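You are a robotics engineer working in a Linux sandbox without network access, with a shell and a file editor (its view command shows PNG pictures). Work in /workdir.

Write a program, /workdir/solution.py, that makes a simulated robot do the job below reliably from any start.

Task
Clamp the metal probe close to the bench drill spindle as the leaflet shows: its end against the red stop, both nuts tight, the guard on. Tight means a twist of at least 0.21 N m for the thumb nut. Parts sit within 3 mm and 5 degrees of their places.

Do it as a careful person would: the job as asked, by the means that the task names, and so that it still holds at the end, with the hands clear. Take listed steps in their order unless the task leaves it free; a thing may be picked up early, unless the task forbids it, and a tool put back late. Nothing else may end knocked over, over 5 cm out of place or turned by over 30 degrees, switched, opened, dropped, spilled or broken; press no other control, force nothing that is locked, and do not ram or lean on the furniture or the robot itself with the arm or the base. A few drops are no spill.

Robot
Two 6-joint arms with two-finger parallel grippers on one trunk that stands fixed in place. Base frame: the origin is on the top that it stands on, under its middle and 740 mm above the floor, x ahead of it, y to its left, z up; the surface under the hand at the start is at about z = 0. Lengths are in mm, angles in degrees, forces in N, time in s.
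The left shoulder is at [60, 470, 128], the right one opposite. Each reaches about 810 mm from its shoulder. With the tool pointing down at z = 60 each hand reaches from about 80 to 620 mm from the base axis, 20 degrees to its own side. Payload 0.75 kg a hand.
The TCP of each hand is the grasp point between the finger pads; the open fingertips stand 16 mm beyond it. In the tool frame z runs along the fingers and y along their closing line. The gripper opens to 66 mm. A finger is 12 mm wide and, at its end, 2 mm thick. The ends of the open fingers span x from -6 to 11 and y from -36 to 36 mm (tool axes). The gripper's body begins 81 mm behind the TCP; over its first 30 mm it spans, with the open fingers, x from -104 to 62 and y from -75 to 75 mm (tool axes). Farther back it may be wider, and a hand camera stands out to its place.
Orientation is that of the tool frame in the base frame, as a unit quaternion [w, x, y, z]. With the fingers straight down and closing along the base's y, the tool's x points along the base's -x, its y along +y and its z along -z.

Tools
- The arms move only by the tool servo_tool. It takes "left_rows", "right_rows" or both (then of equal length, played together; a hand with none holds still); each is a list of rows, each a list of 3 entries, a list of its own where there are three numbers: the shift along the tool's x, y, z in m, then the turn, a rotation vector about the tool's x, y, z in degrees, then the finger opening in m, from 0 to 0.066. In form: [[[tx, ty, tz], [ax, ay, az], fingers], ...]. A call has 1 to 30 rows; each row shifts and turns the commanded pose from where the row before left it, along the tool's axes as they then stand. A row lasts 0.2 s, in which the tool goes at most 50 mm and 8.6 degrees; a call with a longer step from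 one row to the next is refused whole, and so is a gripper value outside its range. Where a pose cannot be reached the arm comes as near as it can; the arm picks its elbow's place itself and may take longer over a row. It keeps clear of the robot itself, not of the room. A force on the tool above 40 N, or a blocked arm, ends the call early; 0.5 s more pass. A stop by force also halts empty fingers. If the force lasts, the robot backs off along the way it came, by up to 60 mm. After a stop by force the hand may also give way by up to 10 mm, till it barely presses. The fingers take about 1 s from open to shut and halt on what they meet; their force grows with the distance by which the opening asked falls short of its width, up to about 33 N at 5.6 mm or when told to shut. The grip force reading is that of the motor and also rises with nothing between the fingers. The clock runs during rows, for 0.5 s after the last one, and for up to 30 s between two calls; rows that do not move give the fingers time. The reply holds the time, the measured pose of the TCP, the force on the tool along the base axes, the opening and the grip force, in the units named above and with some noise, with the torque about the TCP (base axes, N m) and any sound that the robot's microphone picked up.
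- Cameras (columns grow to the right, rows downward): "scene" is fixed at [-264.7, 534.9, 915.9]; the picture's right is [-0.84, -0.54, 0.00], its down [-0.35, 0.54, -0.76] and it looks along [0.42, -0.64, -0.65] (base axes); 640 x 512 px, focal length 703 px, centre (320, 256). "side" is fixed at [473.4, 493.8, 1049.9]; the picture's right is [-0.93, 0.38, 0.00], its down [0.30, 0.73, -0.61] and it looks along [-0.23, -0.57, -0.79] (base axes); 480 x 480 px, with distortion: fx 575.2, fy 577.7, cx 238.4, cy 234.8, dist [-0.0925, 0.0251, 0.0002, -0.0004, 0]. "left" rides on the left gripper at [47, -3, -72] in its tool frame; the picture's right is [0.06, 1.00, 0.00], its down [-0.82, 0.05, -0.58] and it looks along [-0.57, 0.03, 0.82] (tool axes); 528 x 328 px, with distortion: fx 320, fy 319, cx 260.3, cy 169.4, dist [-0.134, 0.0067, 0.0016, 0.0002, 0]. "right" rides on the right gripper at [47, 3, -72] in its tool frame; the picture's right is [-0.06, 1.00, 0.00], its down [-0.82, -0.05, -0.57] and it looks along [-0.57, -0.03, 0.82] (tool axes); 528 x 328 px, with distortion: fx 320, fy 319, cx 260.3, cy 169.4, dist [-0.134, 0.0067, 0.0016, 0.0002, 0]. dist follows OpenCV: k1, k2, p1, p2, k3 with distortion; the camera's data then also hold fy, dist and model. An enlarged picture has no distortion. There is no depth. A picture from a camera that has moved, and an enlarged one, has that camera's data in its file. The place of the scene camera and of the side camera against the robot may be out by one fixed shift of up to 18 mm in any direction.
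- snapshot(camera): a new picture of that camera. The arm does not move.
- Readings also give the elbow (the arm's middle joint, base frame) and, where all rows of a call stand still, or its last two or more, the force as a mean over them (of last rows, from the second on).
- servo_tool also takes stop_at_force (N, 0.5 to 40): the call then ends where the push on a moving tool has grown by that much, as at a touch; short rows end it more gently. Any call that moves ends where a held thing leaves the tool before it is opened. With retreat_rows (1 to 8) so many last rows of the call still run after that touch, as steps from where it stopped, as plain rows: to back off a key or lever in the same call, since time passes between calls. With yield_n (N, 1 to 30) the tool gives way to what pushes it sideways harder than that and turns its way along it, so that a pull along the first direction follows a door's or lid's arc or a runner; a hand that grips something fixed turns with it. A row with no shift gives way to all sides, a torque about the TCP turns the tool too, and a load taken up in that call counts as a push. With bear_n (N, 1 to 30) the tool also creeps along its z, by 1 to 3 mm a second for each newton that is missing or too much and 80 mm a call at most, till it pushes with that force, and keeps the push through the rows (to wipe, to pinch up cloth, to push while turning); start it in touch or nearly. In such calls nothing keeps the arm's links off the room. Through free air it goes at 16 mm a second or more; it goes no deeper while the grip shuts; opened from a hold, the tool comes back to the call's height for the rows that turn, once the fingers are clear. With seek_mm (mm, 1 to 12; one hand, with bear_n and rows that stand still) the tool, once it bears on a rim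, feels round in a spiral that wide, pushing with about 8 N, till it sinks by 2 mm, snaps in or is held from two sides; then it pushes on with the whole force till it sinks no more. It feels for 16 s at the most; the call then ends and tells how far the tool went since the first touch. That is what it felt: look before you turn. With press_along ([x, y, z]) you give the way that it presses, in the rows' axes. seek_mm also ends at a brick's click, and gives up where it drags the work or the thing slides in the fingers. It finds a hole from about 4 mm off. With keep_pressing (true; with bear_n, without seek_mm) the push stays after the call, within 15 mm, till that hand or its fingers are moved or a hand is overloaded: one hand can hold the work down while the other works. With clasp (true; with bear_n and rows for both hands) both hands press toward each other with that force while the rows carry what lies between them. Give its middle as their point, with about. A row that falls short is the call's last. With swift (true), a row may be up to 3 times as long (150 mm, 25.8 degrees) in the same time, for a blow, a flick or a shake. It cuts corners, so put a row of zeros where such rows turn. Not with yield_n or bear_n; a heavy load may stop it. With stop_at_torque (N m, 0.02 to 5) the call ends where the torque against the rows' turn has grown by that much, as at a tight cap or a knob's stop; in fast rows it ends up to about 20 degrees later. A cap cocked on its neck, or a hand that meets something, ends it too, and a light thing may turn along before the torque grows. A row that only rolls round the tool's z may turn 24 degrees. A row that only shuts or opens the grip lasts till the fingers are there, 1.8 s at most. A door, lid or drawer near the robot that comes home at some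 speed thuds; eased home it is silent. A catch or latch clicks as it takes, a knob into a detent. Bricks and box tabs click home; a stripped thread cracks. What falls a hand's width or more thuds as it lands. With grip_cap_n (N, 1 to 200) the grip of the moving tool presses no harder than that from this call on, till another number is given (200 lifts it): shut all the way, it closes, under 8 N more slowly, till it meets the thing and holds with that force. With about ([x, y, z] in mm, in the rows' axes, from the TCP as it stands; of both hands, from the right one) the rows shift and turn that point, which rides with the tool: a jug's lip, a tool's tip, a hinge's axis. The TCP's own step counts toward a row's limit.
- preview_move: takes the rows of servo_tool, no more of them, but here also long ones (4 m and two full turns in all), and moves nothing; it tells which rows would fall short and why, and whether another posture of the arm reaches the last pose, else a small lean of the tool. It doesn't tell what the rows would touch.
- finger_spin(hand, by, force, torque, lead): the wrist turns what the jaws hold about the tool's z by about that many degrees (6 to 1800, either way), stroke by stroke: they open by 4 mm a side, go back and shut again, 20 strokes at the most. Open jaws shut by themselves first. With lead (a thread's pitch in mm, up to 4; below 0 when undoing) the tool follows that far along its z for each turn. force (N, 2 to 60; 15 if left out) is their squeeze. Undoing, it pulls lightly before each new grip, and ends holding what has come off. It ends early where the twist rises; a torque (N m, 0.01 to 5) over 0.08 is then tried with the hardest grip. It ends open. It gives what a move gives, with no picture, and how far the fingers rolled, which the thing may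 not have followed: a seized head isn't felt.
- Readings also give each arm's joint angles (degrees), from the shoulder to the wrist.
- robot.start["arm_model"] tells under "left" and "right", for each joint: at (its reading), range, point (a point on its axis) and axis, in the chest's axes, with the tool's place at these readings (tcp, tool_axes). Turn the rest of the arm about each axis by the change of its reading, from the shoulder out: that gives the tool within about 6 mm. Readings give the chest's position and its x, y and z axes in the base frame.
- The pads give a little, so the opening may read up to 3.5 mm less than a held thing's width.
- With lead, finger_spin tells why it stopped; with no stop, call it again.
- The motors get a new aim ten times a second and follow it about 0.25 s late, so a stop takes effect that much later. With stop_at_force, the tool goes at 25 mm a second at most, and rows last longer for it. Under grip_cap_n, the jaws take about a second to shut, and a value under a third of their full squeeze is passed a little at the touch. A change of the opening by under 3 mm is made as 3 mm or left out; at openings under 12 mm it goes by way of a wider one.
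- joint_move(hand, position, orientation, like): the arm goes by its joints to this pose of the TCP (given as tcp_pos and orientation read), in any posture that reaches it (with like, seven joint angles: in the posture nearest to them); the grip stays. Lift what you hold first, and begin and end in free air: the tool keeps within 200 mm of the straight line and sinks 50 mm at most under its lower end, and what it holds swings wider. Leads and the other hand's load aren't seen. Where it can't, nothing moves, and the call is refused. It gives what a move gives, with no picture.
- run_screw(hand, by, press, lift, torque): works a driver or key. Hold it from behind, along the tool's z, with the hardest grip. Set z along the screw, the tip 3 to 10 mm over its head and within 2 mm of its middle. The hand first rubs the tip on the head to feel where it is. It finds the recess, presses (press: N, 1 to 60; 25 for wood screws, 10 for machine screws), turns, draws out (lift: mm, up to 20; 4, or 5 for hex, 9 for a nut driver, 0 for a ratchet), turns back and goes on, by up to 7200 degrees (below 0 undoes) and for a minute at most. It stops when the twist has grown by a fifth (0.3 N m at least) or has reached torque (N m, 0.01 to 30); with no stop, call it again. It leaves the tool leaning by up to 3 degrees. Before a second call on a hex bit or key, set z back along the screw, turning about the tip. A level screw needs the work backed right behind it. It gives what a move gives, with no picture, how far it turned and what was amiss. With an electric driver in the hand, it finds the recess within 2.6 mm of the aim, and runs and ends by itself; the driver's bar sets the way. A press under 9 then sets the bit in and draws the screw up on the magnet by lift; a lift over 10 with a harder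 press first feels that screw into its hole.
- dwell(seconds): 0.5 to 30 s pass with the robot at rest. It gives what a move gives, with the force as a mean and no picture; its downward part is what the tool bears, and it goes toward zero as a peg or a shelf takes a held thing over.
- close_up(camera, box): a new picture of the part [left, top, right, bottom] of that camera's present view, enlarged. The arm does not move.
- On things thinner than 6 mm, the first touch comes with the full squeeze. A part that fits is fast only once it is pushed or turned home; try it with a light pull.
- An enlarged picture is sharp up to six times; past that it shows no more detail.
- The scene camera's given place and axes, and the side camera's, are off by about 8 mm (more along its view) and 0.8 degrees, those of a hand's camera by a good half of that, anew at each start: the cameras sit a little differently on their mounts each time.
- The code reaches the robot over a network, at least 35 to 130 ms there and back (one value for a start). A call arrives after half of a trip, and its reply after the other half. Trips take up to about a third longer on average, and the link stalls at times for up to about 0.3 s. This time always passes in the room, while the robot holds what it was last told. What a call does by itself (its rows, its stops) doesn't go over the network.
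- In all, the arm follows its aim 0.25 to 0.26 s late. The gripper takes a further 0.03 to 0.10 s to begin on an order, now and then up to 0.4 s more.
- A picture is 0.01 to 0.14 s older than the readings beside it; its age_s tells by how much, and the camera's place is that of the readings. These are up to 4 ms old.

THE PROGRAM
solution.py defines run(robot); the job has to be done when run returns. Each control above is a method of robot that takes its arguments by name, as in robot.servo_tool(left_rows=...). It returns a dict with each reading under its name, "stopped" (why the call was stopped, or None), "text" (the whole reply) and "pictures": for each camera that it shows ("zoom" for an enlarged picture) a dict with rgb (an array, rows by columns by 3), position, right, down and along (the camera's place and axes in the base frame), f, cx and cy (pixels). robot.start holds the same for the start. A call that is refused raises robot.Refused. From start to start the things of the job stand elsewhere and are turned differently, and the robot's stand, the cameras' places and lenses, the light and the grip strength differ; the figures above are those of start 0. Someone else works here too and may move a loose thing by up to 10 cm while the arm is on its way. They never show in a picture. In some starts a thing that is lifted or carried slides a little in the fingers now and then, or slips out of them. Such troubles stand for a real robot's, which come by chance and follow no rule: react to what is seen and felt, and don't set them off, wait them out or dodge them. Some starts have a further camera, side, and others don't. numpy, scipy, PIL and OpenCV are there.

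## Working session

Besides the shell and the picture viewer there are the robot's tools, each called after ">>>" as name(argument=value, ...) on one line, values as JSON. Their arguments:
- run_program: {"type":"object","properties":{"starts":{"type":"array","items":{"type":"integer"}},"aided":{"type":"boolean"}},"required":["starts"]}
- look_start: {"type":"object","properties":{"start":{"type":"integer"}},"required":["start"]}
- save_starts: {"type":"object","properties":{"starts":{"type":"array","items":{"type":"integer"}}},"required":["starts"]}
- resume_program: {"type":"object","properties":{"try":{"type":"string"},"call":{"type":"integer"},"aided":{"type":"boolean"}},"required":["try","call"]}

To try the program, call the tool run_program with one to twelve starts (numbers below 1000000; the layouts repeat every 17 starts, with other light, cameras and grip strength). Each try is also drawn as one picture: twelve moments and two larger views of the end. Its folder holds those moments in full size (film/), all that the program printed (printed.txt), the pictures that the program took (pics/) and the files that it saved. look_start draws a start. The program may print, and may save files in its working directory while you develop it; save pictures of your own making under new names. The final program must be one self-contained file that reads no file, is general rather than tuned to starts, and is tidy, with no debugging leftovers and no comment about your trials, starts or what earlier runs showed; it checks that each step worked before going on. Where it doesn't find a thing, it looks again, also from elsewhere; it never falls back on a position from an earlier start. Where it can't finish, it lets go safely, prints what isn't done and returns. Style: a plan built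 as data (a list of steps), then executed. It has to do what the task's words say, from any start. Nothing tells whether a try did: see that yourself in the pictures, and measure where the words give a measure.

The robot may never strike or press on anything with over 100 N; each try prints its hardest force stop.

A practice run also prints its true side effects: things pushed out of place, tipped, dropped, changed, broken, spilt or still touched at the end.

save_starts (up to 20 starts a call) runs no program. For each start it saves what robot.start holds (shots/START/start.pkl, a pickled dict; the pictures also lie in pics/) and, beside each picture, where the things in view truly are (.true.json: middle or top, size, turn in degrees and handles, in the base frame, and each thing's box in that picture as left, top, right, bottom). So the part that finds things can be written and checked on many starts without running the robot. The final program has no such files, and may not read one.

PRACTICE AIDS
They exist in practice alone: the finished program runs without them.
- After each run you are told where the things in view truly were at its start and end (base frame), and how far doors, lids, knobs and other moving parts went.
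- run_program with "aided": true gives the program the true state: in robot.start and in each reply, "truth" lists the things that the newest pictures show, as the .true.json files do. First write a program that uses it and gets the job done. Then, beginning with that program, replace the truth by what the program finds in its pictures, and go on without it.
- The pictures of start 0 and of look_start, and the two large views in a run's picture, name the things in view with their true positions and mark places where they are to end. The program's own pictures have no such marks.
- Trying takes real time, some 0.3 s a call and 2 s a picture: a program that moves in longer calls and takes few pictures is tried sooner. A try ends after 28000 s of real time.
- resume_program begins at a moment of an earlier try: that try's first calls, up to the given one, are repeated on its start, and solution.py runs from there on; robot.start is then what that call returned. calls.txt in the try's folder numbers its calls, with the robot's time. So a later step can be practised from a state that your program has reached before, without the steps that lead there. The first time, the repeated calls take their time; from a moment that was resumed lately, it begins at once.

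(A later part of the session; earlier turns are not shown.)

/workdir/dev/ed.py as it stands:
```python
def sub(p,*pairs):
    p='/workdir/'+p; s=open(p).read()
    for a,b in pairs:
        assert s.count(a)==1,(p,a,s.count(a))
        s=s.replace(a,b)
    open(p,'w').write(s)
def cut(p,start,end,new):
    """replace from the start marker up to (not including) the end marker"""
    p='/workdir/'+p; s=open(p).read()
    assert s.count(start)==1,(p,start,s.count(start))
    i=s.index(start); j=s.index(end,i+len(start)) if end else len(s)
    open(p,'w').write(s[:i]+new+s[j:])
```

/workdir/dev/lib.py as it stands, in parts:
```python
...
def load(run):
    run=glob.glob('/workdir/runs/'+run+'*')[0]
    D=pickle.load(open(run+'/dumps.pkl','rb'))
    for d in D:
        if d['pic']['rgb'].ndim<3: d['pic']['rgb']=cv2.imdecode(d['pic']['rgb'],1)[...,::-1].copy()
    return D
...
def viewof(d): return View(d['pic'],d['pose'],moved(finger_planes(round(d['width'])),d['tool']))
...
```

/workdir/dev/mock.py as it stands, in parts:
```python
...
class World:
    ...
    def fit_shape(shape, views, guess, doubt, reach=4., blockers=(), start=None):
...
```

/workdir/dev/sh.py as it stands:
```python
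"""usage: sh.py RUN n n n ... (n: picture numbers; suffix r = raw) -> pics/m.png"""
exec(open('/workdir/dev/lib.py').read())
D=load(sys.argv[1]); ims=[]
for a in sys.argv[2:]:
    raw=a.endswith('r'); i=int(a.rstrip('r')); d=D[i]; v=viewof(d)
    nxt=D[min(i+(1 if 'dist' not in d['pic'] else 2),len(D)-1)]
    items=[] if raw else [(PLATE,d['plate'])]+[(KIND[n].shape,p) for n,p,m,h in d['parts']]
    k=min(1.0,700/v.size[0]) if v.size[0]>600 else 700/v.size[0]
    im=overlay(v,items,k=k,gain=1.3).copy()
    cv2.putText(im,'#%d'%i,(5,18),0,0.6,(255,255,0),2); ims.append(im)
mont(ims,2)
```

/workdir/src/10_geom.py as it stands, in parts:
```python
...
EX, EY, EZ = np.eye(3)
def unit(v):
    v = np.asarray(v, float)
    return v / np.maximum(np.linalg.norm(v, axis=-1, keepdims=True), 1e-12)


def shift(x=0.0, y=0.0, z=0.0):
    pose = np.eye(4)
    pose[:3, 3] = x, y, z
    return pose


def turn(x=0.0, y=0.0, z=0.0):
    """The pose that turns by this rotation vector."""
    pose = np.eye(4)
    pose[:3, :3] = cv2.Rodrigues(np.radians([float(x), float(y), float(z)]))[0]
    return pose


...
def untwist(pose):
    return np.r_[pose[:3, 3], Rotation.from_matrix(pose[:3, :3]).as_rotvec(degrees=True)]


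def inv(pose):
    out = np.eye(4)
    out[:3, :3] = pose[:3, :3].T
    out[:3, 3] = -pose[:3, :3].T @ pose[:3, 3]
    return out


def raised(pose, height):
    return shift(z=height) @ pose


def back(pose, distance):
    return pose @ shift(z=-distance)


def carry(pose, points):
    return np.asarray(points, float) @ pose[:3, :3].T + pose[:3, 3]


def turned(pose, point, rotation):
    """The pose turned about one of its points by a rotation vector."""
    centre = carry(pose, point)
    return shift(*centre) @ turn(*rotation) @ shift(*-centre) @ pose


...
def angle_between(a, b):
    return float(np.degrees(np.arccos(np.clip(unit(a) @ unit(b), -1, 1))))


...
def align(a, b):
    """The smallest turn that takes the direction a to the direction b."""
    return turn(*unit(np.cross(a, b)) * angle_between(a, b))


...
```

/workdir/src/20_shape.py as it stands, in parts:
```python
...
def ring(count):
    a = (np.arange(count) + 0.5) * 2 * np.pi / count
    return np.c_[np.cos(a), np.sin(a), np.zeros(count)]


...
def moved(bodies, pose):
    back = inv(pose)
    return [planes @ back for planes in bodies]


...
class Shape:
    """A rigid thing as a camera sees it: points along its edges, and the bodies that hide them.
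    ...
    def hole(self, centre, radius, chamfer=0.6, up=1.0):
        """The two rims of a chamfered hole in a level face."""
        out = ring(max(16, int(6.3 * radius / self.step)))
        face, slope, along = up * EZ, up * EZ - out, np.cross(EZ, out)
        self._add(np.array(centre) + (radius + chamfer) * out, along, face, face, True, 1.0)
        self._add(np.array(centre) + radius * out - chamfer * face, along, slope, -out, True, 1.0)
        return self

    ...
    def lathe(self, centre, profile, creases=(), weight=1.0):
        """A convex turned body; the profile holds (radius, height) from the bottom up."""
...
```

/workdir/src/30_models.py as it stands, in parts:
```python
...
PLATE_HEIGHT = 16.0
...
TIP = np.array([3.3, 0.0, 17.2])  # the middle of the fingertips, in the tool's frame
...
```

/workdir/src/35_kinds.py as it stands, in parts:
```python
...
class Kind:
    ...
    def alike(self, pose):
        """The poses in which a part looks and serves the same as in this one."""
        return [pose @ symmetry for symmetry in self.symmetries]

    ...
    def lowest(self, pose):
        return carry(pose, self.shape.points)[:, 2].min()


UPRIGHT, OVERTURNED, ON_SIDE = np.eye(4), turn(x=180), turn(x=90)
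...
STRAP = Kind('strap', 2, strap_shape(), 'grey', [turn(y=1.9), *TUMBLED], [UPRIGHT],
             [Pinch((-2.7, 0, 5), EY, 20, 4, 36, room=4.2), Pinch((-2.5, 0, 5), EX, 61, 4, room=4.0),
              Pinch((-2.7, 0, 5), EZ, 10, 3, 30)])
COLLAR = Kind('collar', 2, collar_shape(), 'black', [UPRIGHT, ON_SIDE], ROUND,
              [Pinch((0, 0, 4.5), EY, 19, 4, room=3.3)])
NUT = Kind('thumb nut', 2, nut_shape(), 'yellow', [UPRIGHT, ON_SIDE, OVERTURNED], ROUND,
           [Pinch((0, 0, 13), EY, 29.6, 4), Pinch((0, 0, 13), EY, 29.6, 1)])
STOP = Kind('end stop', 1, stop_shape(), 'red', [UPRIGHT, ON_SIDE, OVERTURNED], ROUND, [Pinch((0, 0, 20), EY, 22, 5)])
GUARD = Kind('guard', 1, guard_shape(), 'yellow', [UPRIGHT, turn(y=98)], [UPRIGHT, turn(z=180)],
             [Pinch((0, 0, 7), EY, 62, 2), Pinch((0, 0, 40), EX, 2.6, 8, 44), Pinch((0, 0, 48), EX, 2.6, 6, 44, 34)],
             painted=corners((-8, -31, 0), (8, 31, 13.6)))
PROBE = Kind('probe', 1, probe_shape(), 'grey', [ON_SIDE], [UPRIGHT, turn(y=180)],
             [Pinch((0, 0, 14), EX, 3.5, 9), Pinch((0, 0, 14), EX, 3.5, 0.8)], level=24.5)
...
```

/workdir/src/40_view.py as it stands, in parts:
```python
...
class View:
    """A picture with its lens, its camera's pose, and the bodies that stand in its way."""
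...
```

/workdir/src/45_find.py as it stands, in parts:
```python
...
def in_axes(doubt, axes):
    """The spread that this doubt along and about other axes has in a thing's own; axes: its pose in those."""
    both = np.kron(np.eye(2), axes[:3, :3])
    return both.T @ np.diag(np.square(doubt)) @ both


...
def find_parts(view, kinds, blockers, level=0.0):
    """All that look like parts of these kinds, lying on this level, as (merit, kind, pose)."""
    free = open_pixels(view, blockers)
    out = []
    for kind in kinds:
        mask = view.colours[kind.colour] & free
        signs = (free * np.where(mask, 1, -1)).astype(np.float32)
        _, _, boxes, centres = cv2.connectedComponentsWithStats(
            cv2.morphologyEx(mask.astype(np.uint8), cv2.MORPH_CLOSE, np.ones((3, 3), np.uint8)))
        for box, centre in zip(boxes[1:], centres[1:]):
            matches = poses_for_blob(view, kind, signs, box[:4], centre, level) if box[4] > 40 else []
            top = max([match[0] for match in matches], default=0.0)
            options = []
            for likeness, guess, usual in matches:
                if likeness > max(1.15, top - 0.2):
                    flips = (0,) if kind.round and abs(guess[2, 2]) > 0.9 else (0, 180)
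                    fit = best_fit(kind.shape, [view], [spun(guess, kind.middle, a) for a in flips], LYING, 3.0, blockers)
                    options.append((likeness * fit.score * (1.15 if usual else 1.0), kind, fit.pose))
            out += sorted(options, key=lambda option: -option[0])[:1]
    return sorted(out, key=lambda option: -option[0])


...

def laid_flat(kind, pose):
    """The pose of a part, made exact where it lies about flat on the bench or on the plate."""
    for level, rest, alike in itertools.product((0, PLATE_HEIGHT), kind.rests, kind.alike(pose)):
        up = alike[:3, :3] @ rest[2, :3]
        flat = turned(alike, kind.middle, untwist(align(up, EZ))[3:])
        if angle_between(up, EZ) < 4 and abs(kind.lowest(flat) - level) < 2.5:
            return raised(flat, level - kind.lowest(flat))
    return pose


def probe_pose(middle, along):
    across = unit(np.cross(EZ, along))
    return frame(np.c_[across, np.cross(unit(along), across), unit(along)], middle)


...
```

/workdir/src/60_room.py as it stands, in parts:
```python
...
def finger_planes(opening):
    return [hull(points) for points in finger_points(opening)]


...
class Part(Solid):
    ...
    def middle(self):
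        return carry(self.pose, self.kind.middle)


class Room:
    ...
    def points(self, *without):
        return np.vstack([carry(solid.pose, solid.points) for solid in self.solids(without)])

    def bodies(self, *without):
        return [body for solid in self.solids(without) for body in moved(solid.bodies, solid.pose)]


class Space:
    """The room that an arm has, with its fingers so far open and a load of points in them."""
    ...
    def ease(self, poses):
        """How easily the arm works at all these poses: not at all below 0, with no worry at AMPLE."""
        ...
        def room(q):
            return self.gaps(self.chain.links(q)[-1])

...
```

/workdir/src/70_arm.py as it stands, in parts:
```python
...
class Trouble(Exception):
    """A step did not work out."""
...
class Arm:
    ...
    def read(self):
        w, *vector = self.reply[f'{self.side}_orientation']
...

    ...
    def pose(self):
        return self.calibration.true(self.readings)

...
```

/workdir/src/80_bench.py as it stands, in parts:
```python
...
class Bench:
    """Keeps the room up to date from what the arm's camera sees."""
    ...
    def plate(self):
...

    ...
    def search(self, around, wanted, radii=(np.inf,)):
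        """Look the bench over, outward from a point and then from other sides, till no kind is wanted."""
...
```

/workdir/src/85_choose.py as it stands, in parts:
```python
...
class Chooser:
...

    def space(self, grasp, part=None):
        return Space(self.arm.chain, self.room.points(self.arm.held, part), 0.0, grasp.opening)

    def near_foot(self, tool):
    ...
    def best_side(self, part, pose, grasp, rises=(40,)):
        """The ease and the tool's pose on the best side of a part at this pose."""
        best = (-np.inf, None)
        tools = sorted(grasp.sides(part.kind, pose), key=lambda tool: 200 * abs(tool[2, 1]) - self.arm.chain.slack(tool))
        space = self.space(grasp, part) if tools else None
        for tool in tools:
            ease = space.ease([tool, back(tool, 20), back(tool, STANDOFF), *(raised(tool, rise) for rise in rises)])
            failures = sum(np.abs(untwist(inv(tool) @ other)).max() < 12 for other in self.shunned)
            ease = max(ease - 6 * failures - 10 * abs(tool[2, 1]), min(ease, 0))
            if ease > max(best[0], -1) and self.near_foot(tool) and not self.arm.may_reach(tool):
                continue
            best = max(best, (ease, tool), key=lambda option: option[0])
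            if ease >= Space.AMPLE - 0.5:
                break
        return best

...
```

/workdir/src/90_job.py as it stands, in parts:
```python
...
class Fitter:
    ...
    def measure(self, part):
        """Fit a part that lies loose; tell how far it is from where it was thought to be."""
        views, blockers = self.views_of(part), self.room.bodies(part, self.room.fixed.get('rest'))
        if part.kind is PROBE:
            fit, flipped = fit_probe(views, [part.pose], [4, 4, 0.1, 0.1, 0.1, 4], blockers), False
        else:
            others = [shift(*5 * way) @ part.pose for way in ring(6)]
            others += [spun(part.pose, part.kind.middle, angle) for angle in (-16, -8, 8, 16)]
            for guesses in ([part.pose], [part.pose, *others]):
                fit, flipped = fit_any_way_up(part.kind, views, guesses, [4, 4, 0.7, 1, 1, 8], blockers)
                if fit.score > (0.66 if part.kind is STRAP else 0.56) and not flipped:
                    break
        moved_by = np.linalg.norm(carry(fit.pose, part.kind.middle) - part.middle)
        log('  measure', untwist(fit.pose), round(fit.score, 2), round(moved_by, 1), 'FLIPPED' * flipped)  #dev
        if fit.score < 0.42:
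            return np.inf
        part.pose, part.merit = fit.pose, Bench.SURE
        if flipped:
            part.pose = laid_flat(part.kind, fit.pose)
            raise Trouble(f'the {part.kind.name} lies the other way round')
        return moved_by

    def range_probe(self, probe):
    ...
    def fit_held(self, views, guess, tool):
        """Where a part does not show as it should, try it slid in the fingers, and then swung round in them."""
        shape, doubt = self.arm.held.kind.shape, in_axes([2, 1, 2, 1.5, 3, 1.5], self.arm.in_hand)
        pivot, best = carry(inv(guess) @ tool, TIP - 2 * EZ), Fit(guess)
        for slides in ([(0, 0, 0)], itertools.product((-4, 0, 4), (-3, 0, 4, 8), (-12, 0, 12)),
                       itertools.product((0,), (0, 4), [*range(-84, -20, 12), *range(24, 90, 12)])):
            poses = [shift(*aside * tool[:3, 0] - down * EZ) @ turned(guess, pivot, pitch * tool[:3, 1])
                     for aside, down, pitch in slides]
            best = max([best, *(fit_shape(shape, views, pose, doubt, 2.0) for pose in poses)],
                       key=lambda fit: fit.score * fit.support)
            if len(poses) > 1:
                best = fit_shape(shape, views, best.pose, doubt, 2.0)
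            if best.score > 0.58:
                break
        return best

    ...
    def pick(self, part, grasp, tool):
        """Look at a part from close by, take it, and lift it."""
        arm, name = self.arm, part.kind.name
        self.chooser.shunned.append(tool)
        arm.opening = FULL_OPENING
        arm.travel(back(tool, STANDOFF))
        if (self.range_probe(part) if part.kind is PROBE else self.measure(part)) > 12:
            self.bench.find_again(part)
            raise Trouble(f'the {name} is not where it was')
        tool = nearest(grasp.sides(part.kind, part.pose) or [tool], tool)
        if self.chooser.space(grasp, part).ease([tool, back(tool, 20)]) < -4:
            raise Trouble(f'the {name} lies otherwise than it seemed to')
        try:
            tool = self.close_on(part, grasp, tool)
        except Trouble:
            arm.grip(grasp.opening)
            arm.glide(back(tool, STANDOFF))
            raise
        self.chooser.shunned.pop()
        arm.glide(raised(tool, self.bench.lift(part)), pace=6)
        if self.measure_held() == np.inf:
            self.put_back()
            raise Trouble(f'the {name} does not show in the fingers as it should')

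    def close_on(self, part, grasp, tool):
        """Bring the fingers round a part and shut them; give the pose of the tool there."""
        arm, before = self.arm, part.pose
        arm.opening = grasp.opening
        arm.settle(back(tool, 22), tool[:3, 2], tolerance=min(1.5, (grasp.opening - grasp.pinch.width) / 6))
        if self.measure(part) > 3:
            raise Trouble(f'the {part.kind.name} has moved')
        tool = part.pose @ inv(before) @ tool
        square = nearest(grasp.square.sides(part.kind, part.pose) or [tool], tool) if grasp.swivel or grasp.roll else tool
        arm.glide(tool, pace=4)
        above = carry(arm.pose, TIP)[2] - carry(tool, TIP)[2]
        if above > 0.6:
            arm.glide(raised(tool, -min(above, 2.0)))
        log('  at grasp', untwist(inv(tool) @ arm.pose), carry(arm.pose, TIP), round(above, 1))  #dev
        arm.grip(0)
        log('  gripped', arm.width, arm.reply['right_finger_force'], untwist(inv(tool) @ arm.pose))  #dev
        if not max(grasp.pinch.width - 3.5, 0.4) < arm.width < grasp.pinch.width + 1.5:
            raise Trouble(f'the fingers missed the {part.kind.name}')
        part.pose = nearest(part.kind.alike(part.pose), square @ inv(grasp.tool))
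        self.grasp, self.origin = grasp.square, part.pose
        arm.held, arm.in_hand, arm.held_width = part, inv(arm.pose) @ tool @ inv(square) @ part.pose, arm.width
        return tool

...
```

View /workdir/pics/m.png

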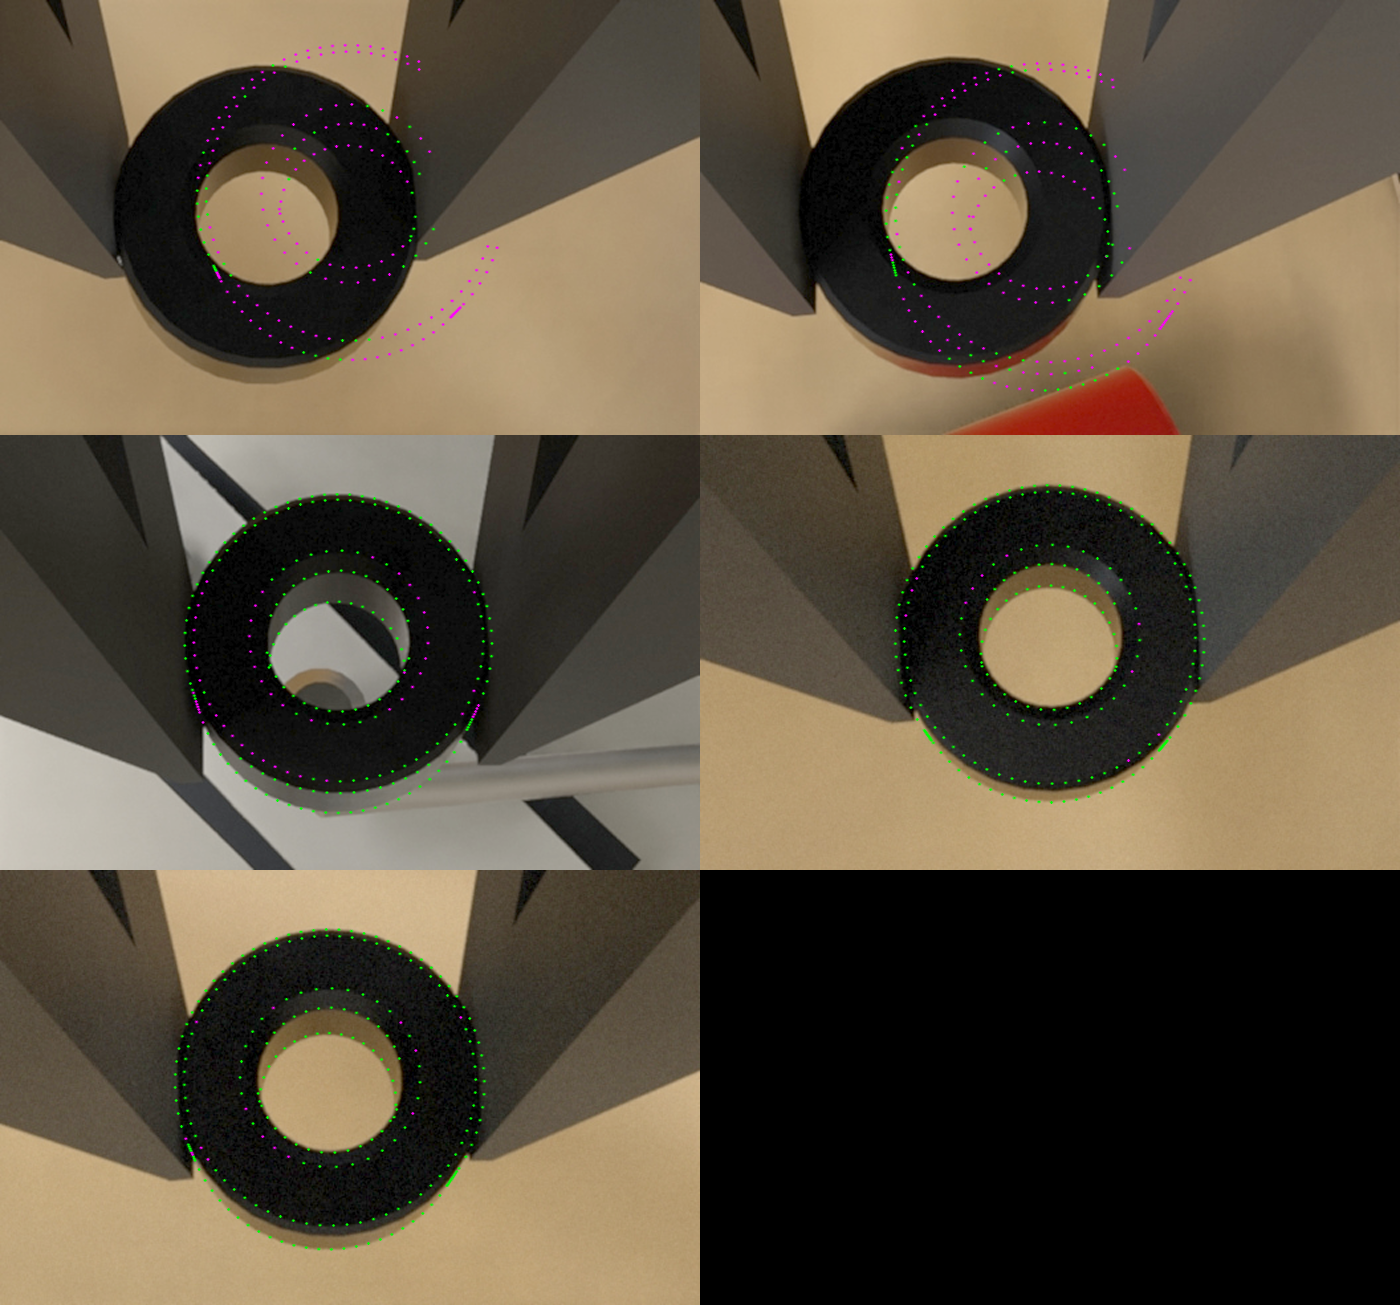

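```bash
cd /workdir; cat > dev/h2.py <<'E'
exec(open('/workdir/dev/lib.py').read())
import re
def variant(creases,bore):
    shape = Shape(0.8).lathe((0, 0), [(8.9, 0), (9.5, 0.6), (9.5, 8.4), (8.9, 9)], creases)
    if bore: shape.bodies = [np.vstack([shape.bodies[0], [*-way, 4.5]]) for way in ring(8)]
    return shape.hole((0, 0, 9), 4.5, 1.0).hole((0, 0, 0), 4.5, 1.0, -1)
V=[variant((0,1,2,3),0),variant((0,1,2,3),1),variant((1,2),1)]
for run in ('014_start17','014_start22','014_start23','014_start29','014_start32','015_start109','015_start111','013_start2'):
    path=glob.glob('/workdir/runs/'+run+'*')[0]
    D=pickle.load(open(path+'/dumps.pkl','rb'))
    def dec(d):
        if d['pic']['rgb'].ndim<3: d['pic']['rgb']=cv2.imdecode(d['pic']['rgb'],1)[...,::-1].copy()
        return d
    title='';n=0
    for l in open(path+'/printed.txt'):
        if l.startswith('===== ') and 'state' not in l: title=l
        m=re.search(r'#(\d+) +#(\d+) +(measure|held) ',l)
        if m and 'collar' in title and n<5:
            n+=1
            i=int(m.group(1)); a,b=dec(D[i]),dec(D[i+1])
            if m.group(3)=='held':
                views=[View(d['pic'],a['pose'],moved(finger_planes(round(a['width']+2)),a['tool'])) for d in (a,b)]
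                guess=a['tool']@a['in_hand']; doubt=in_axes([2,1,2,1.5,3,1.5],a['in_hand'])
            else:
                views=[viewof(a),viewof(b)]
                tip=carry(a['tool'],TIP)
                guess=min((p for nm,p,_,_ in a['parts'] if nm=='collar'),key=lambda p:np.linalg.norm(p[:3,3]-tip)).copy(); guess=shift(*guess[:2,3],0); doubt=[4,4,.7,1,1,8]
            out=''
            for s in V:
                f=fit_shape(s,views,guess,doubt,2.5); o=untwist(inv(guess)@f.pose)
                out+=' | %5.1f %5.1f %5.1f %5.1f %5.1f  %.2f'%(*o[:5],f.score)
            print(run[3:],m.group(3)[:4],out)
E
python3 dev/h2.py
```

```text
_start17 meas  |   0.3  -0.2  -0.1   0.1  -0.3  0.72 |   0.3  -0.3  -0.2  -0.3  -0.5  0.66 |   0.2  -0.2  -0.8  -0.5  -0.9  0.67
_start17 meas  |  -0.2  -0.2  -0.2   0.4  -0.2  0.72 |  -0.2  -0.2  -0.3  -0.1  -0.5  0.68 |  -0.2  -0.2  -0.9  -0.2  -0.8  0.70
_start17 held  |  -0.4   1.2  -0.5   0.1   0.8  0.70 |  -0.2   1.1  -0.6  -0.4  -0.3  0.73 |  -0.5   1.1  -1.8  -0.4  -0.1  0.79
_start17 held  |   0.1  -0.1   0.0  -0.5  -0.6  0.72 |   0.1  -0.1  -0.2  -0.5  -1.1  0.74 |   0.0  -0.1  -1.2  -0.6  -1.4  0.81
_start17 meas  |   0.5  -0.6  -0.4   0.3  -0.3  0.71 |   0.5  -0.6  -0.5   0.3  -0.7  0.66 |   0.4  -0.6  -1.2   0.3  -1.0  0.68
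_start22 meas  |  -0.1   0.0   0.5  -0.1  -0.2  0.72 |  -0.1   0.0   0.4  -0.1  -0.6  0.68 |  -0.2   0.0  -0.2  -0.1  -1.0  0.69
_start22 meas  |  -0.1  -0.0   0.3  -0.0   0.3  0.75 |  -0.1  -0.0   0.1  -0.1  -0.2  0.73 |  -0.1  -0.0  -0.3  -0.1  -0.5  0.76
_start22 held  |  -0.5  -1.6  -0.2   1.0   0.9  0.74 |  -0.2  -1.7  -0.3   0.3  -0.7  0.76 |  -0.4  -1.7  -1.4   0.2  -1.0  0.81
_start22 held  |  -0.3  -0.0  -0.3  -0.2   1.6  0.75 |   0.2  -0.1  -0.3  -0.4  -1.4  0.76 |   0.0  -0.1  -1.4  -0.7  -1.5  0.82
_start22 meas  |  -0.3  -0.0   0.6  -0.0  -0.2  0.75 |  -0.2  -0.1   0.5  -0.2  -0.6  0.70 |  -0.4   0.0  -0.1  -0.3  -1.0  0.71
_start23 meas  |  -1.2   0.4  -0.3   0.1  -0.2  0.71 |  -1.2   0.4  -0.4  -0.1  -0.5  0.64 |  -1.3   0.5  -1.0  -0.4  -0.8  0.66
_start23 meas  |  -0.2  -0.0  -1.0   1.1   1.3  0.69 |   0.1  -0.2  -0.8   0.4  -0.5  0.67 |  -0.0  -0.1  -1.5   0.3  -0.6  0.72
_start23 held  |  -0.3   1.3   0.1  -0.9   0.0  0.68 |  -0.3   1.3  -0.1  -0.8  -0.6  0.70 |  -0.4   1.3  -1.2  -0.8  -1.0  0.79
_start23 held  |   0.0  -0.0   0.2  -0.4   0.3  0.68 |   0.1  -0.0  -0.1  -0.2  -0.6  0.70 |  -0.1  -0.0  -1.3  -0.3  -0.9  0.79
_start23 meas  |  -1.2   0.5  -0.4   0.2  -0.3  0.72 |  -1.2   0.4  -0.5  -0.2  -0.6  0.67 |  -1.3   0.6  -1.1  -0.6  -0.9  0.68
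_start29 meas  |   0.7   0.0  -0.4   0.1  -0.5  0.71 |   0.7  -0.0  -0.5  -0.4  -0.6  0.65 |   0.6   0.1  -1.1  -0.7  -0.6  0.67
_start29 meas  |  -0.2  -0.0  -0.7   0.5  -0.0  0.70 |  -0.2  -0.1  -0.8  -0.0  -0.4  0.67 |  -0.2  -0.0  -1.3  -0.2  -0.5  0.70
_start29 held  |  -0.0  -0.2   0.1  -0.4   0.3  0.69 |   0.1  -0.2   0.1  -0.4  -0.9  0.71 |  -0.1  -0.2  -1.0  -0.1  -0.2  0.79
_start29 held  |  -0.0  -0.0   0.1  -0.3   0.3  0.69 |   0.0   0.0  -0.1   0.3  -0.3  0.71 |  -0.1   0.0  -1.1   0.1  -0.5  0.80
_start29 meas  |  -0.0  -0.5  -0.4   0.4  -0.2  0.70 |  -0.0  -0.6  -0.6  -0.2  -0.3  0.66 |  -0.0  -0.5  -1.2  -0.3  -0.5  0.72
_start32 meas  |   0.5   0.2  -0.4  -0.0  -0.1  0.68 |   0.6   0.2  -0.5   0.3  -0.4  0.64 |   0.5   0.0  -1.1   0.7  -0.3  0.67
_start32 meas  |   0.0   0.1  -0.5  -0.2  -0.2  0.70 |   0.0   0.1  -0.6   0.1  -0.4  0.67 |  -0.0   0.0  -1.2   0.4  -0.3  0.72
_start32 held  |  -1.2  -2.0  -0.7   0.3   5.6  0.68 |  -0.2  -2.0  -0.1   0.5  -0.3  0.71 |  -1.1  -1.9  -2.4   0.5   1.8  0.74
_start32 held  |   0.1   0.0   0.0   0.1  -0.7  0.68 |   0.9  -0.1   0.7  -0.4  -5.8  0.71 |   0.4   0.0  -1.4  -0.1  -4.2  0.75
_start32 meas  |   0.5   0.1  -0.5   0.1  -0.1  0.68 |   0.5   0.1  -0.5  -0.1  -0.3  0.62 |   0.4   0.2  -1.1  -0.5  -0.7  0.64
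_start109 meas  |   0.3   0.4  -0.7   0.2   0.2  0.60 |   0.4   0.1  -0.5  -1.2  -0.3  0.60 |   0.5   0.2  -1.8  -1.0  -0.8  0.69
_start109 meas  |  -0.8   0.3  -1.4  -0.1  -0.1  0.68 |  -0.8   0.3  -1.5  -0.3  -0.3  0.63 |  -0.9   0.4  -2.0  -0.4  -0.7  0.65
_start109 meas  |   0.2   0.2  -0.7  -0.1   0.1  0.59 |   0.3   0.4  -0.5   0.8  -0.6  0.58 |   0.4   0.4  -1.6   1.1  -0.9  0.66
_start109 meas  |   0.2  -0.1  -0.8  -0.3   0.0  0.57 |   0.3   0.0  -0.8   0.5  -1.0  0.55 |   0.3  -0.1  -2.1  -0.3  -0.8  0.65
_start109 held  |  -0.4  -0.2   1.4  -0.1  -0.2  0.55 |   0.1  -0.3   0.3  -0.3  -2.0  0.57 |   0.7  -0.4  -2.3  -0.5  -2.0  0.70
_start111 meas  |  -0.5  -0.5   0.1  -0.1  -0.0  0.68 |  -0.4  -0.6   0.1  -1.1  -0.7  0.68 |  -0.4  -0.7  -0.5  -1.0  -0.7  0.79
_start111 meas  |   0.0   0.3   0.6  -0.1  -0.2  0.62 |   0.3   0.2   0.7  -0.5  -2.3  0.61 |   0.3   0.2  -0.4  -0.6  -1.9  0.71
_start111 held  |   0.1   2.8   0.5  -1.1  -6.2  0.64 |  -0.3   2.9  -0.3  -0.1  -1.4  0.63 |   0.1   2.8  -2.0  -0.4  -1.1  0.75
_start111 held  |   0.0   0.0   0.0   0.1   0.6  0.59 |   0.8  -0.1   0.2  -1.0  -5.2  0.63 |   1.0  -0.1  -2.0  -0.7  -4.0  0.73
_start111 held  |  -0.1   0.1   0.5  -0.1   0.6  0.59 |   0.6  -0.1   0.6  -1.2  -4.8  0.62 |  -0.1   0.0  -2.4   0.8   3.5  0.72
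_start2 meas  |  -0.3  -0.2   0.3  -0.1  -0.0  0.75 |  -0.2  -0.2   0.3  -0.4  -0.3  0.68 |  -0.3  -0.2  -0.2  -0.7  -0.7  0.69
_start2 meas  |   0.0  -0.1   0.2   0.0  -0.0  0.76 |   0.1  -0.2   0.1  -0.4  -0.4  0.73 |   0.0  -0.1  -0.3  -0.5  -0.7  0.74
_start2 held  |  -0.6   1.6   0.1   0.2   0.7  0.65 |  -0.5   1.8  -0.4   0.6  -0.2  0.66 |  -1.0   2.0  -1.9   1.2   1.1  0.74
_start2 held  |   0.4  -0.2   1.9   0.5   1.4  0.61 |  -0.6   0.3   0.9   3.3   6.5  0.62 |   0.2  -0.2  -1.0  -1.6  -1.8  0.70
_start2 held  |  -0.0  -0.0   0.2  -0.1   0.4  0.59 |   0.2  -0.4  -0.7  -3.8  -3.5  0.61 |  -0.0  -0.2  -2.8  -2.8  -3.6  0.68
```

```bash
cd /workdir; cat > /tmp/e.py <<'E'
exec(open('/workdir/dev/ed.py').read())
sub('src/90_job.py',("""            best = max([best, *(fit_shape(shape, views, pose, doubt, 2.0) for pose in poses)],
                       key=lambda fit: fit.score * fit.support)
            if len(poses) > 1:
                best = fit_shape(shape, views, best.pose, doubt, 2.0)
            if best.score > 0.58:
""","""            fit = max((fit_shape(shape, views, pose, doubt, 2.0) for pose in poses), key=lambda f: f.score * f.support)
            if len(poses) > 1:
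                fit = fit_shape(shape, views, fit.pose, doubt, 2.0)
            if fit.score > best.score + 0.06:
                best = fit
            if best.score > 0.56:
"""),
("""        arm.held, arm.in_hand, arm.held_width = part, inv(arm.pose) @ tool @ inv(square) @ part.pose, arm.width
""","""        in_hand = inv(arm.pose) @ tool @ inv(square) @ part.pose
        arm.held, arm.held_width = part, arm.width
        arm.in_hand = shift(y=-carry(in_hand, grasp.pinch.point)[1]) @ in_hand  # midway between the fingers
"""),
("""        part.pose, part.merit = fit.pose, Bench.SURE
        if flipped:
            part.pose = laid_flat(part.kind, fit.pose)
            raise Trouble(f'the {part.kind.name} lies the other way round')
        return moved_by
""","""        part.pose, part.merit = laid_flat(part.kind, fit.pose), Bench.SURE
        if flipped:
            raise Trouble(f'the {part.kind.name} lies the other way round')
        part.pose = raised(part.pose, carry(fit.pose, part.kind.middle)[2] - part.middle[2])
        return moved_by
"""),
("""        if self.chooser.space(grasp, part).ease([tool, back(tool, 20)]) < -4:
""","""        if self.chooser.space(grasp, part, part.pose).ease([tool, back(tool, 20)]) < -4:
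"""))
sub('src/85_choose.py',("""    def space(self, grasp, part=None):
        return Space(self.arm.chain, self.room.points(self.arm.held, part), 0.0, grasp.opening)
""","""    def space(self, grasp, part=None, pose=None):
        \"\"\"The room round a grasp. Where a part at this pose seems to sink into the bench, the bench is that low.\"\"\"
        floor = 0.0 if pose is None else min(part.kind.lowest(pose), 0.0)
        return Space(self.arm.chain, self.room.points(self.arm.held, part), floor, grasp.opening)
"""),("""        space = self.space(grasp, part) if tools else None
""","""        space = self.space(grasp, part, pose) if tools else None
"""))
cut('src/45_find.py','def laid_flat(','def probe_pose','''def laid_flat(kind, pose):
    """The pose of a part, made exact where it lies about flat on the bench or on the plate."""
    for level, rest in itertools.product((0, PLATE_HEIGHT), kind.rests):
        up = max((alike[:3, :3] @ rest[2, :3] for alike in kind.alike(pose)), key=lambda way: way[2])
        if kind.round and abs(rest[2, 2]) < 0.5:
            up = unit(EZ - pose[2, 2] * pose[:3, 2])
        flat = turned(pose, kind.middle, untwist(align(up, EZ))[3:])
        if angle_between(up, EZ) < 7 and abs(kind.lowest(flat) - level) < 3:
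            return raised(flat, level - kind.lowest(flat))
    return pose


''')
sub('src/45_find.py',("options.append((likeness * fit.score * (1.15 if usual else 1.0), kind, fit.pose))","options.append((likeness * fit.score * (1.15 if usual else 1.0), kind, laid_flat(kind, fit.pose)))"))
E
python3 /tmp/e.py; cat src/10_geom.py | sed -n 1,111p; sed -n 120,160p runs/015_start113/printed.txt | cut -c1-220
```

```text
import functools
import itertools
from typing import Callable, NamedTuple

import cv2
import numpy as np
from scipy import ndimage
from scipy.sparse.csgraph import dijkstra
from scipy.spatial import ConvexHull, cKDTree
from scipy.spatial.transform import Rotation

# --------------------------------------------------------------------------- geometry
# Lengths are in mm, angles in degrees, poses are 4 x 4 matrices.

EX, EY, EZ = np.eye(3)


def unit(v):
    v = np.asarray(v, float)
    return v / np.maximum(np.linalg.norm(v, axis=-1, keepdims=True), 1e-12)


def shift(x=0.0, y=0.0, z=0.0):
    pose = np.eye(4)
    pose[:3, 3] = x, y, z
    return pose


def turn(x=0.0, y=0.0, z=0.0):
    """The pose that turns by this rotation vector."""
    pose = np.eye(4)
    pose[:3, :3] = cv2.Rodrigues(np.radians([float(x), float(y), float(z)]))[0]
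    return pose


def twist(v):
    """The pose of six numbers: a shift and a rotation vector."""
    return shift(*v[:3]) @ turn(*v[3:])


def untwist(pose):
    return np.r_[pose[:3, 3], Rotation.from_matrix(pose[:3, :3]).as_rotvec(degrees=True)]


def inv(pose):
    out = np.eye(4)
    out[:3, :3] = pose[:3, :3].T
    out[:3, 3] = -pose[:3, :3].T @ pose[:3, 3]
    return out


def raised(pose, height):
    return shift(z=height) @ pose


def back(pose, distance):
    return pose @ shift(z=-distance)


def carry(pose, points):
    return np.asarray(points, float) @ pose[:3, :3].T + pose[:3, 3]


def turned(pose, point, rotation):
    """The pose turned about one of its points by a rotation vector."""
    centre = carry(pose, point)
    return shift(*centre) @ turn(*rotation) @ shift(*-centre) @ pose


def spun(pose, point, angle):
    return turned(pose, point, angle * EZ)


def nearest(poses, pose):
    return min(poses, key=lambda other: np.abs(other - pose).sum())


def frame(axes, origin):
    """The pose with these axes (columns), made exactly square."""
    u, _, vt = np.linalg.svd(np.asarray(axes, float))
    pose = shift(*origin)
    pose[:3, :3] = u @ vt
    return pose


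def heading(pose):
    return float(np.degrees(np.arctan2(pose[1, 0] - pose[0, 1], pose[0, 0] + pose[1, 1])))


def angle_between(a, b):
    return float(np.degrees(np.arccos(np.clip(unit(a) @ unit(b), -1, 1))))


def tilt(pose):
    return angle_between(pose[:3, 2], EZ)


def wrap(angle, period=360.0):
    return (angle + period / 2) % period - period / 2


def align(a, b):
    """The smallest turn that takes the direction a to the direction b."""
    return turn(*unit(np.cross(a, b)) * angle_between(a, b))


def between(a, b, share):
    """The pose so far along the straight way from a to b."""
    return a @ twist(untwist(inv(a) @ b) * share)


  found [('thumb nut', [420.0, -351.0, 9.0], 0, np.float64(1.08)), ('end stop', [212.0, -291.0, 10.0], 91, np.float64(1.16)), ('collar', [366.0, -395.0, 4.0], 0, np.float64(0.97)), ('strap', [221.0, -366.0, 30.0], 92, np
      #70   plate [-0.32 -0.18  0.22  0.02 -0.76  0.18] 0.65 214
  strays end stop [ 215.16 -292.36   16.  ] 1
      #71       #72   plate [-0.25  0.15 -0.   -0.14 -0.33  0.04] 0.61 294
  strays end stop [ 215.16 -292.36   16.  ] 1
      #73   examined [ 213.83 -291.73   10.46] [-0.49  0.87 -0.04] 0.51
AGAIN end stop [([214.0, -292.0, 11.0], [-0.0, 1.0, 0.0])] TRUE [([216.0, -292.0, 11.0], 90)]
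detour [ 213.83 -291.73   10.63] (-90, 0.0, 0.0, 0.0) -90 [ 220.   -162.     10.63   90.      0.      0.  ]
      #74       #75   measure [ 230.83 -287.92    8.89  -64.28  -76.85   76.6 ] 0.67 2.0 FLIPPED
Fit the end stop: the end stop lies the other way round
detour [ 213.11 -291.1    10.63] (-90, 0.0, 0.0, 0.0) -90 [ 220.   -162.     10.63   90.      0.      0.  ]
      #76       #77   measure [ 229.82 -287.7     9.79   74.75  -62.53  -61.23] 0.61 1.6 
Fit the end stop: the end stop lies otherwise than it seemed to
      #78   plate [-0.77  0.04  0.2  -0.03 -0.66 -0.03] 0.62 337
  found [('end stop', [213.0, -291.0, 10.0], 90, np.float64(1.16)), ('strap', [195.0, -365.0, 5.0], 2, np.float64(1.07)), ('collar', [216.0, -270.0, 4.0], 1, np.float64(1.03))]
      #79   plate [-0.1  -0.57 -0.51 -0.04 -0.88  0.13] 0.66 218
  strays end stop [ 213.18 -291.72   16.  ] 1
      #80       #81   plate [ 0.11  0.15 -0.15 -0.15 -0.31  0.03] 0.61 294
  strays end stop [ 213.18 -291.72   16.  ] 1
      #82   examined [ 213.29 -291.84   10.61] [-0.99 -0.11 -0.04] 0.51
AGAIN end stop [([213.0, -292.0, 11.0], [-0.99, -0.11, -0.04])] TRUE [([216.0, -292.0, 11.0], 90)]
Fit the end stop: there is no way to hold the end stop
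      #83   plate [-0.84 -0.11  0.21  0.02 -0.7   0.  ] 0.62 338
  found [('end stop', [213.0, -291.0, 10.0], 90, np.float64(1.15)), ('strap', [195.0, -365.0, 5.0], 2, np.float64(1.08)), ('collar', [216.0, -270.0, 4.0], 1, np.float64(0.94))]
      #84   plate [ 0.18 -0.38 -0.32 -0.03 -0.89  0.15] 0.66 221
  strays end stop [ 212.74 -291.79   16.  ] 1
      #85       #86   plate [-0.06  0.23  0.   -0.15 -0.26  0.01] 0.61 297
  strays end stop [ 212.74 -291.79   16.  ] 1
      #87   examined [ 212.61 -291.84   10.66] [ 0.99 -0.1  -0.  ] 0.52
AGAIN end stop [([213.0, -292.0, 11.0], [0.99, -0.1, -0.0])] TRUE [([216.0, -292.0, 11.0], 90)]
Fit the end stop: there is no way to hold the end stop
detour [ 212.61 -291.84   10.66] (70, 0.0, 0.0, 0.0) 70 [ 220.   -162.     10.63   90.      0.      0.  ]
      #88       #89   measure [ 231.8  -288.55    8.65    3.11  -90.08   12.53] 0.67 2.5 
Fit the end stop: the end stop lies otherwise than it seemed to
FAILED Fit the end stop the end stop lies otherwise than it seemed to

===== state 3 call 196 clock 356.8 real 650 cpu 64
===== Lay the probe in
direct [ 140.94 -231.59   25.86] 10 0.0
      #90       #91   ranged [ 141.64 -231.84   25.43] 0.0 0.68
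  settle 0 [0.33 0.3  1.04] 0.38 [ 0.03 -0.68 -0.42  0.24 -0.08 -0.44]
```

```bash
cd /workdir; cat > /tmp/e.py <<'E'
exec(open('/workdir/dev/ed.py').read())
cut('src/45_find.py','def laid_flat(','def probe_pose','''def laid_flat(kind, pose):
    """The pose of a part, made exact where it lies about flat on the bench or on the plate."""
    if kind.round and abs(pose[2, 2]) < 0.9:
        pose = pose @ turn(z=-np.degrees(np.arctan2(*pose[2, :2])))
    for level, rest, alike in itertools.product((0, PLATE_HEIGHT), kind.rests, kind.alike(pose)):
        up = alike[:3, :3] @ rest[2, :3]
        flat = turned(pose, kind.middle, untwist(align(up, EZ))[3:])
        if angle_between(up, EZ) < 7 and abs(kind.lowest(flat) - level) < 3:
            return raised(flat, level - kind.lowest(flat))
    return pose


''')
E
python3 /tmp/e.py; cat > /tmp/t.py <<'E'
exec(open('/workdir/dev/lib.py').read())
for k in (STOP,NUT,COLLAR):
    p=shift(100,0,k.rests[1][2,3])@turn(z=33)@turn(x=93)@turn(z=52)
    q=laid_flat(k,p); print(k.name,q[2],q[:3,2],p[:3,2])
p=shift(0,0,1)@turn(z=40)@turn(x=4); print(untwist(laid_flat(STRAP,p)))
p=shift(0,0,26)@turn(z=40)@ON_SIDE; print(untwist(laid_flat(PROBE,p)),untwist(p))
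p=shift(0,0,8)@turn(z=40)@turn(y=-96); print(untwist(laid_flat(GUARD,p)),untwist(p), GUARD.rests[1])
E
python3 /tmp/t.py; grep -n "end stop\b" runs/015_start104/printed.txt | head -20 | cut -c1-250; sed -n 108,150p runs/015_start104/printed.txt | cut -c1-200
```

```text
end stop [-0.    1.   -0.   10.63] [ 0.54 -0.84 -0.  ] [ 0.54 -0.84 -0.05]
thumb nut [-0.   1.  -0.  14.3] [ 0.54 -0.84 -0.  ] [ 0.54 -0.84 -0.05]
collar [-0.    1.   -0.    9.18] [ 0.54 -0.84 -0.  ] [ 0.54 -0.84 -0.05]
[ 0.08 -0.3   1.04 -0.66  1.82 39.93]
[ 0.    0.   26.   85.99 31.3  31.3 ] [ 0.    0.   26.   85.99 31.3  31.3 ]
[ -0.09  -0.08   9.81  34.06 -93.57  29.6 ] [  0.     0.     8.    33.37 -91.68  30.04] [[-0.14  0.    0.99  0.  ]
 [ 0.    1.    0.    0.  ]
 [-0.99  0.   -0.14  9.81]
 [ 0.    0.    0.    1.  ]]
28:  found [('cradle', [277.0, 91.0, 12.0], 1, np.float64(1.05)), ('end stop', [411.0, -19.0, 18.0], 1, np.float64(1.01)), ('guard', [303.0, 1.0, 29.0], 2, np.float64(0.88))]
36:  found [('end stop', [410.0, -19.0, 18.0], 0, np.float64(1.12))]
63:===== Fit the cradle by the end stop
74:Fit the cradle by the end stop: the cradle slipped out of the fingers
104:===== Fit the end stop
116:  strays end stop [309.46 180.7   16.  ] 1
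130:  strays end stop [313.35 167.7   16.  ] 1
133:  strays end stop [454.33  25.07  16.  ] 0
135:  strays end stop [454.33  25.07  16.  ] 0
137:  strays end stop [454.33  25.07  16.  ] 0
139:  strays end stop [454.33  25.07  16.  ] 0
141:  strays end stop [454.33  25.07  16.  ] 0
152:  strays end stop [307.35 179.13  16.  ] 1
166:  strays end stop [302.53 175.96  16.  ] 1
216:  strays end stop [312.7 165.7  16. ] 1
266:  strays end stop [302.83 179.99  16.  ] 1
298:AGAIN end stop [] TRUE [([467.0, 4.0, 18.0], 0)]
299:Fit the end stop: the end stop is not where it was
315:  strays end stop [299.32 172.82  16.  ] 1
362:  strays end stop [308.08 179.47  16.  ] 1
  found []
      #64   plate [ 0.13  0.   -0.13 -0.02  0.    0.04] 0.84 153
  found []
      #65   plate [-0.2   0.17 -0.22 -0.09  0.03  0.1 ] 0.75 135
  found []
      #66   plate [-0.1   0.19 -0.08  0.04  0.17 -0.04] 0.81 124
  found []
      #67   plate [0. 0. 0. 0. 0. 0.] 0.0 0
  strays end stop [309.46 180.7   16.  ] 1
      #68   far off [ 0.34 -0.15 -7.77] [-0.14 -1.11  1.06  0.56 -0.9   0.07]
      #69       #70       #71       #72   far off [-2.24 -2.52  6.77] [-0.18 -1.67  0.84  0.71 -0.68  0.07]
      #73   plate [-0.19  0.25  0.37 -0.26  0.03  0.08] 0.77 169
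  found []
      #74   plate [ 0.31  0.26  0.22  0.04 -0.09  0.05] 0.84 129
  found [('guard', [303.0, 1.0, 28.0], 4, np.float64(1.02))]
  far off [ 0.5   1.11 -9.26] [-0.16 -0.69  0.31  0.53 -0.37 -0.06]
      #75   plate [ 0.12  0.06 -0.17 -0.04 -0.    0.01] 0.84 157
  found []
  far off [-1.32 -1.77  8.03] [-0.17 -1.32  0.15  0.55 -0.34 -0.07]
      #76   plate [ 0.2  -0.09  0.08  0.02 -0.19  0.05] 0.76 152
  found []
      #77   plate [0. 0. 0. 0. 0. 0.] 0.0 0
  strays end stop [313.35 167.7   16.  ] 1
      #78       #79       #80   far off [-0.91 -0.17 -9.56] [-0.01 -1.19  0.91  0.8  -0.81 -0.13]
      #81       #82       #83   plate [ 1.21  0.21 -0.47  0.02 -0.05  0.01] 0.79 67
  strays end stop [454.33  25.07  16.  ] 0
      #84   plate [ 0.83  0.05 -0.25  0.01 -0.01 -0.04] 0.8 68
  strays end stop [454.33  25.07  16.  ] 0
      #85   plate [ 0.88  0.08 -0.6  -0.08 -0.   -0.05] 0.77 63
  strays end stop [454.33  25.07  16.  ] 0
      #86   plate [ 1.2   0.16 -0.18 -0.02 -0.06  0.  ] 0.79 68
  strays end stop [454.33  25.07  16.  ] 0
      #87   plate [ 0.76 -0.16 -0.49  0.04 -0.05 -0.02] 0.81 69
  strays end stop [454.33  25.07  16.  ] 0
      #88   plate [-0.19 -0.08  0.1   0.01  0.06  0.01] 0.82 126
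  found []
  far off [-1.45 -0.39  8.51] [-0.08 -1.34  0.13  0.61 -0.26  0.01]
      #89   plate [-0.11 -0.21  0.38 -0.2  -0.17  0.16] 0.79 220
  found []
      #90   plate [-0.17 -0.2   0.14  0.15 -0.14  0.08] 0.77 129
  found []
      #91   plate [ 0.16  0.14  0.36  0.07 -0.17  0.  ] 0.79 140
  found []
```

```bash
cd /workdir; sed -n 103,108p runs/015_start104/printed.txt | cut -c1-200; python3 dev/sh.py 015_start104 62r 64r 67r 82r 83r 85r
```

```text
===== state 2 call 130 clock 222.5 real 391 cpu 39
===== Fit the end stop
direct [410.38 -18.56  17.77] 30 0.0
      #61       #62   measure [411.3  -23.42  -0.13   1.26  -0.48   0.36] 0.13 5.3 
      #63   plate [ 0.73 -0.12 -0.13 -0.02  0.11 -0.02] 0.83 57
  found []
```

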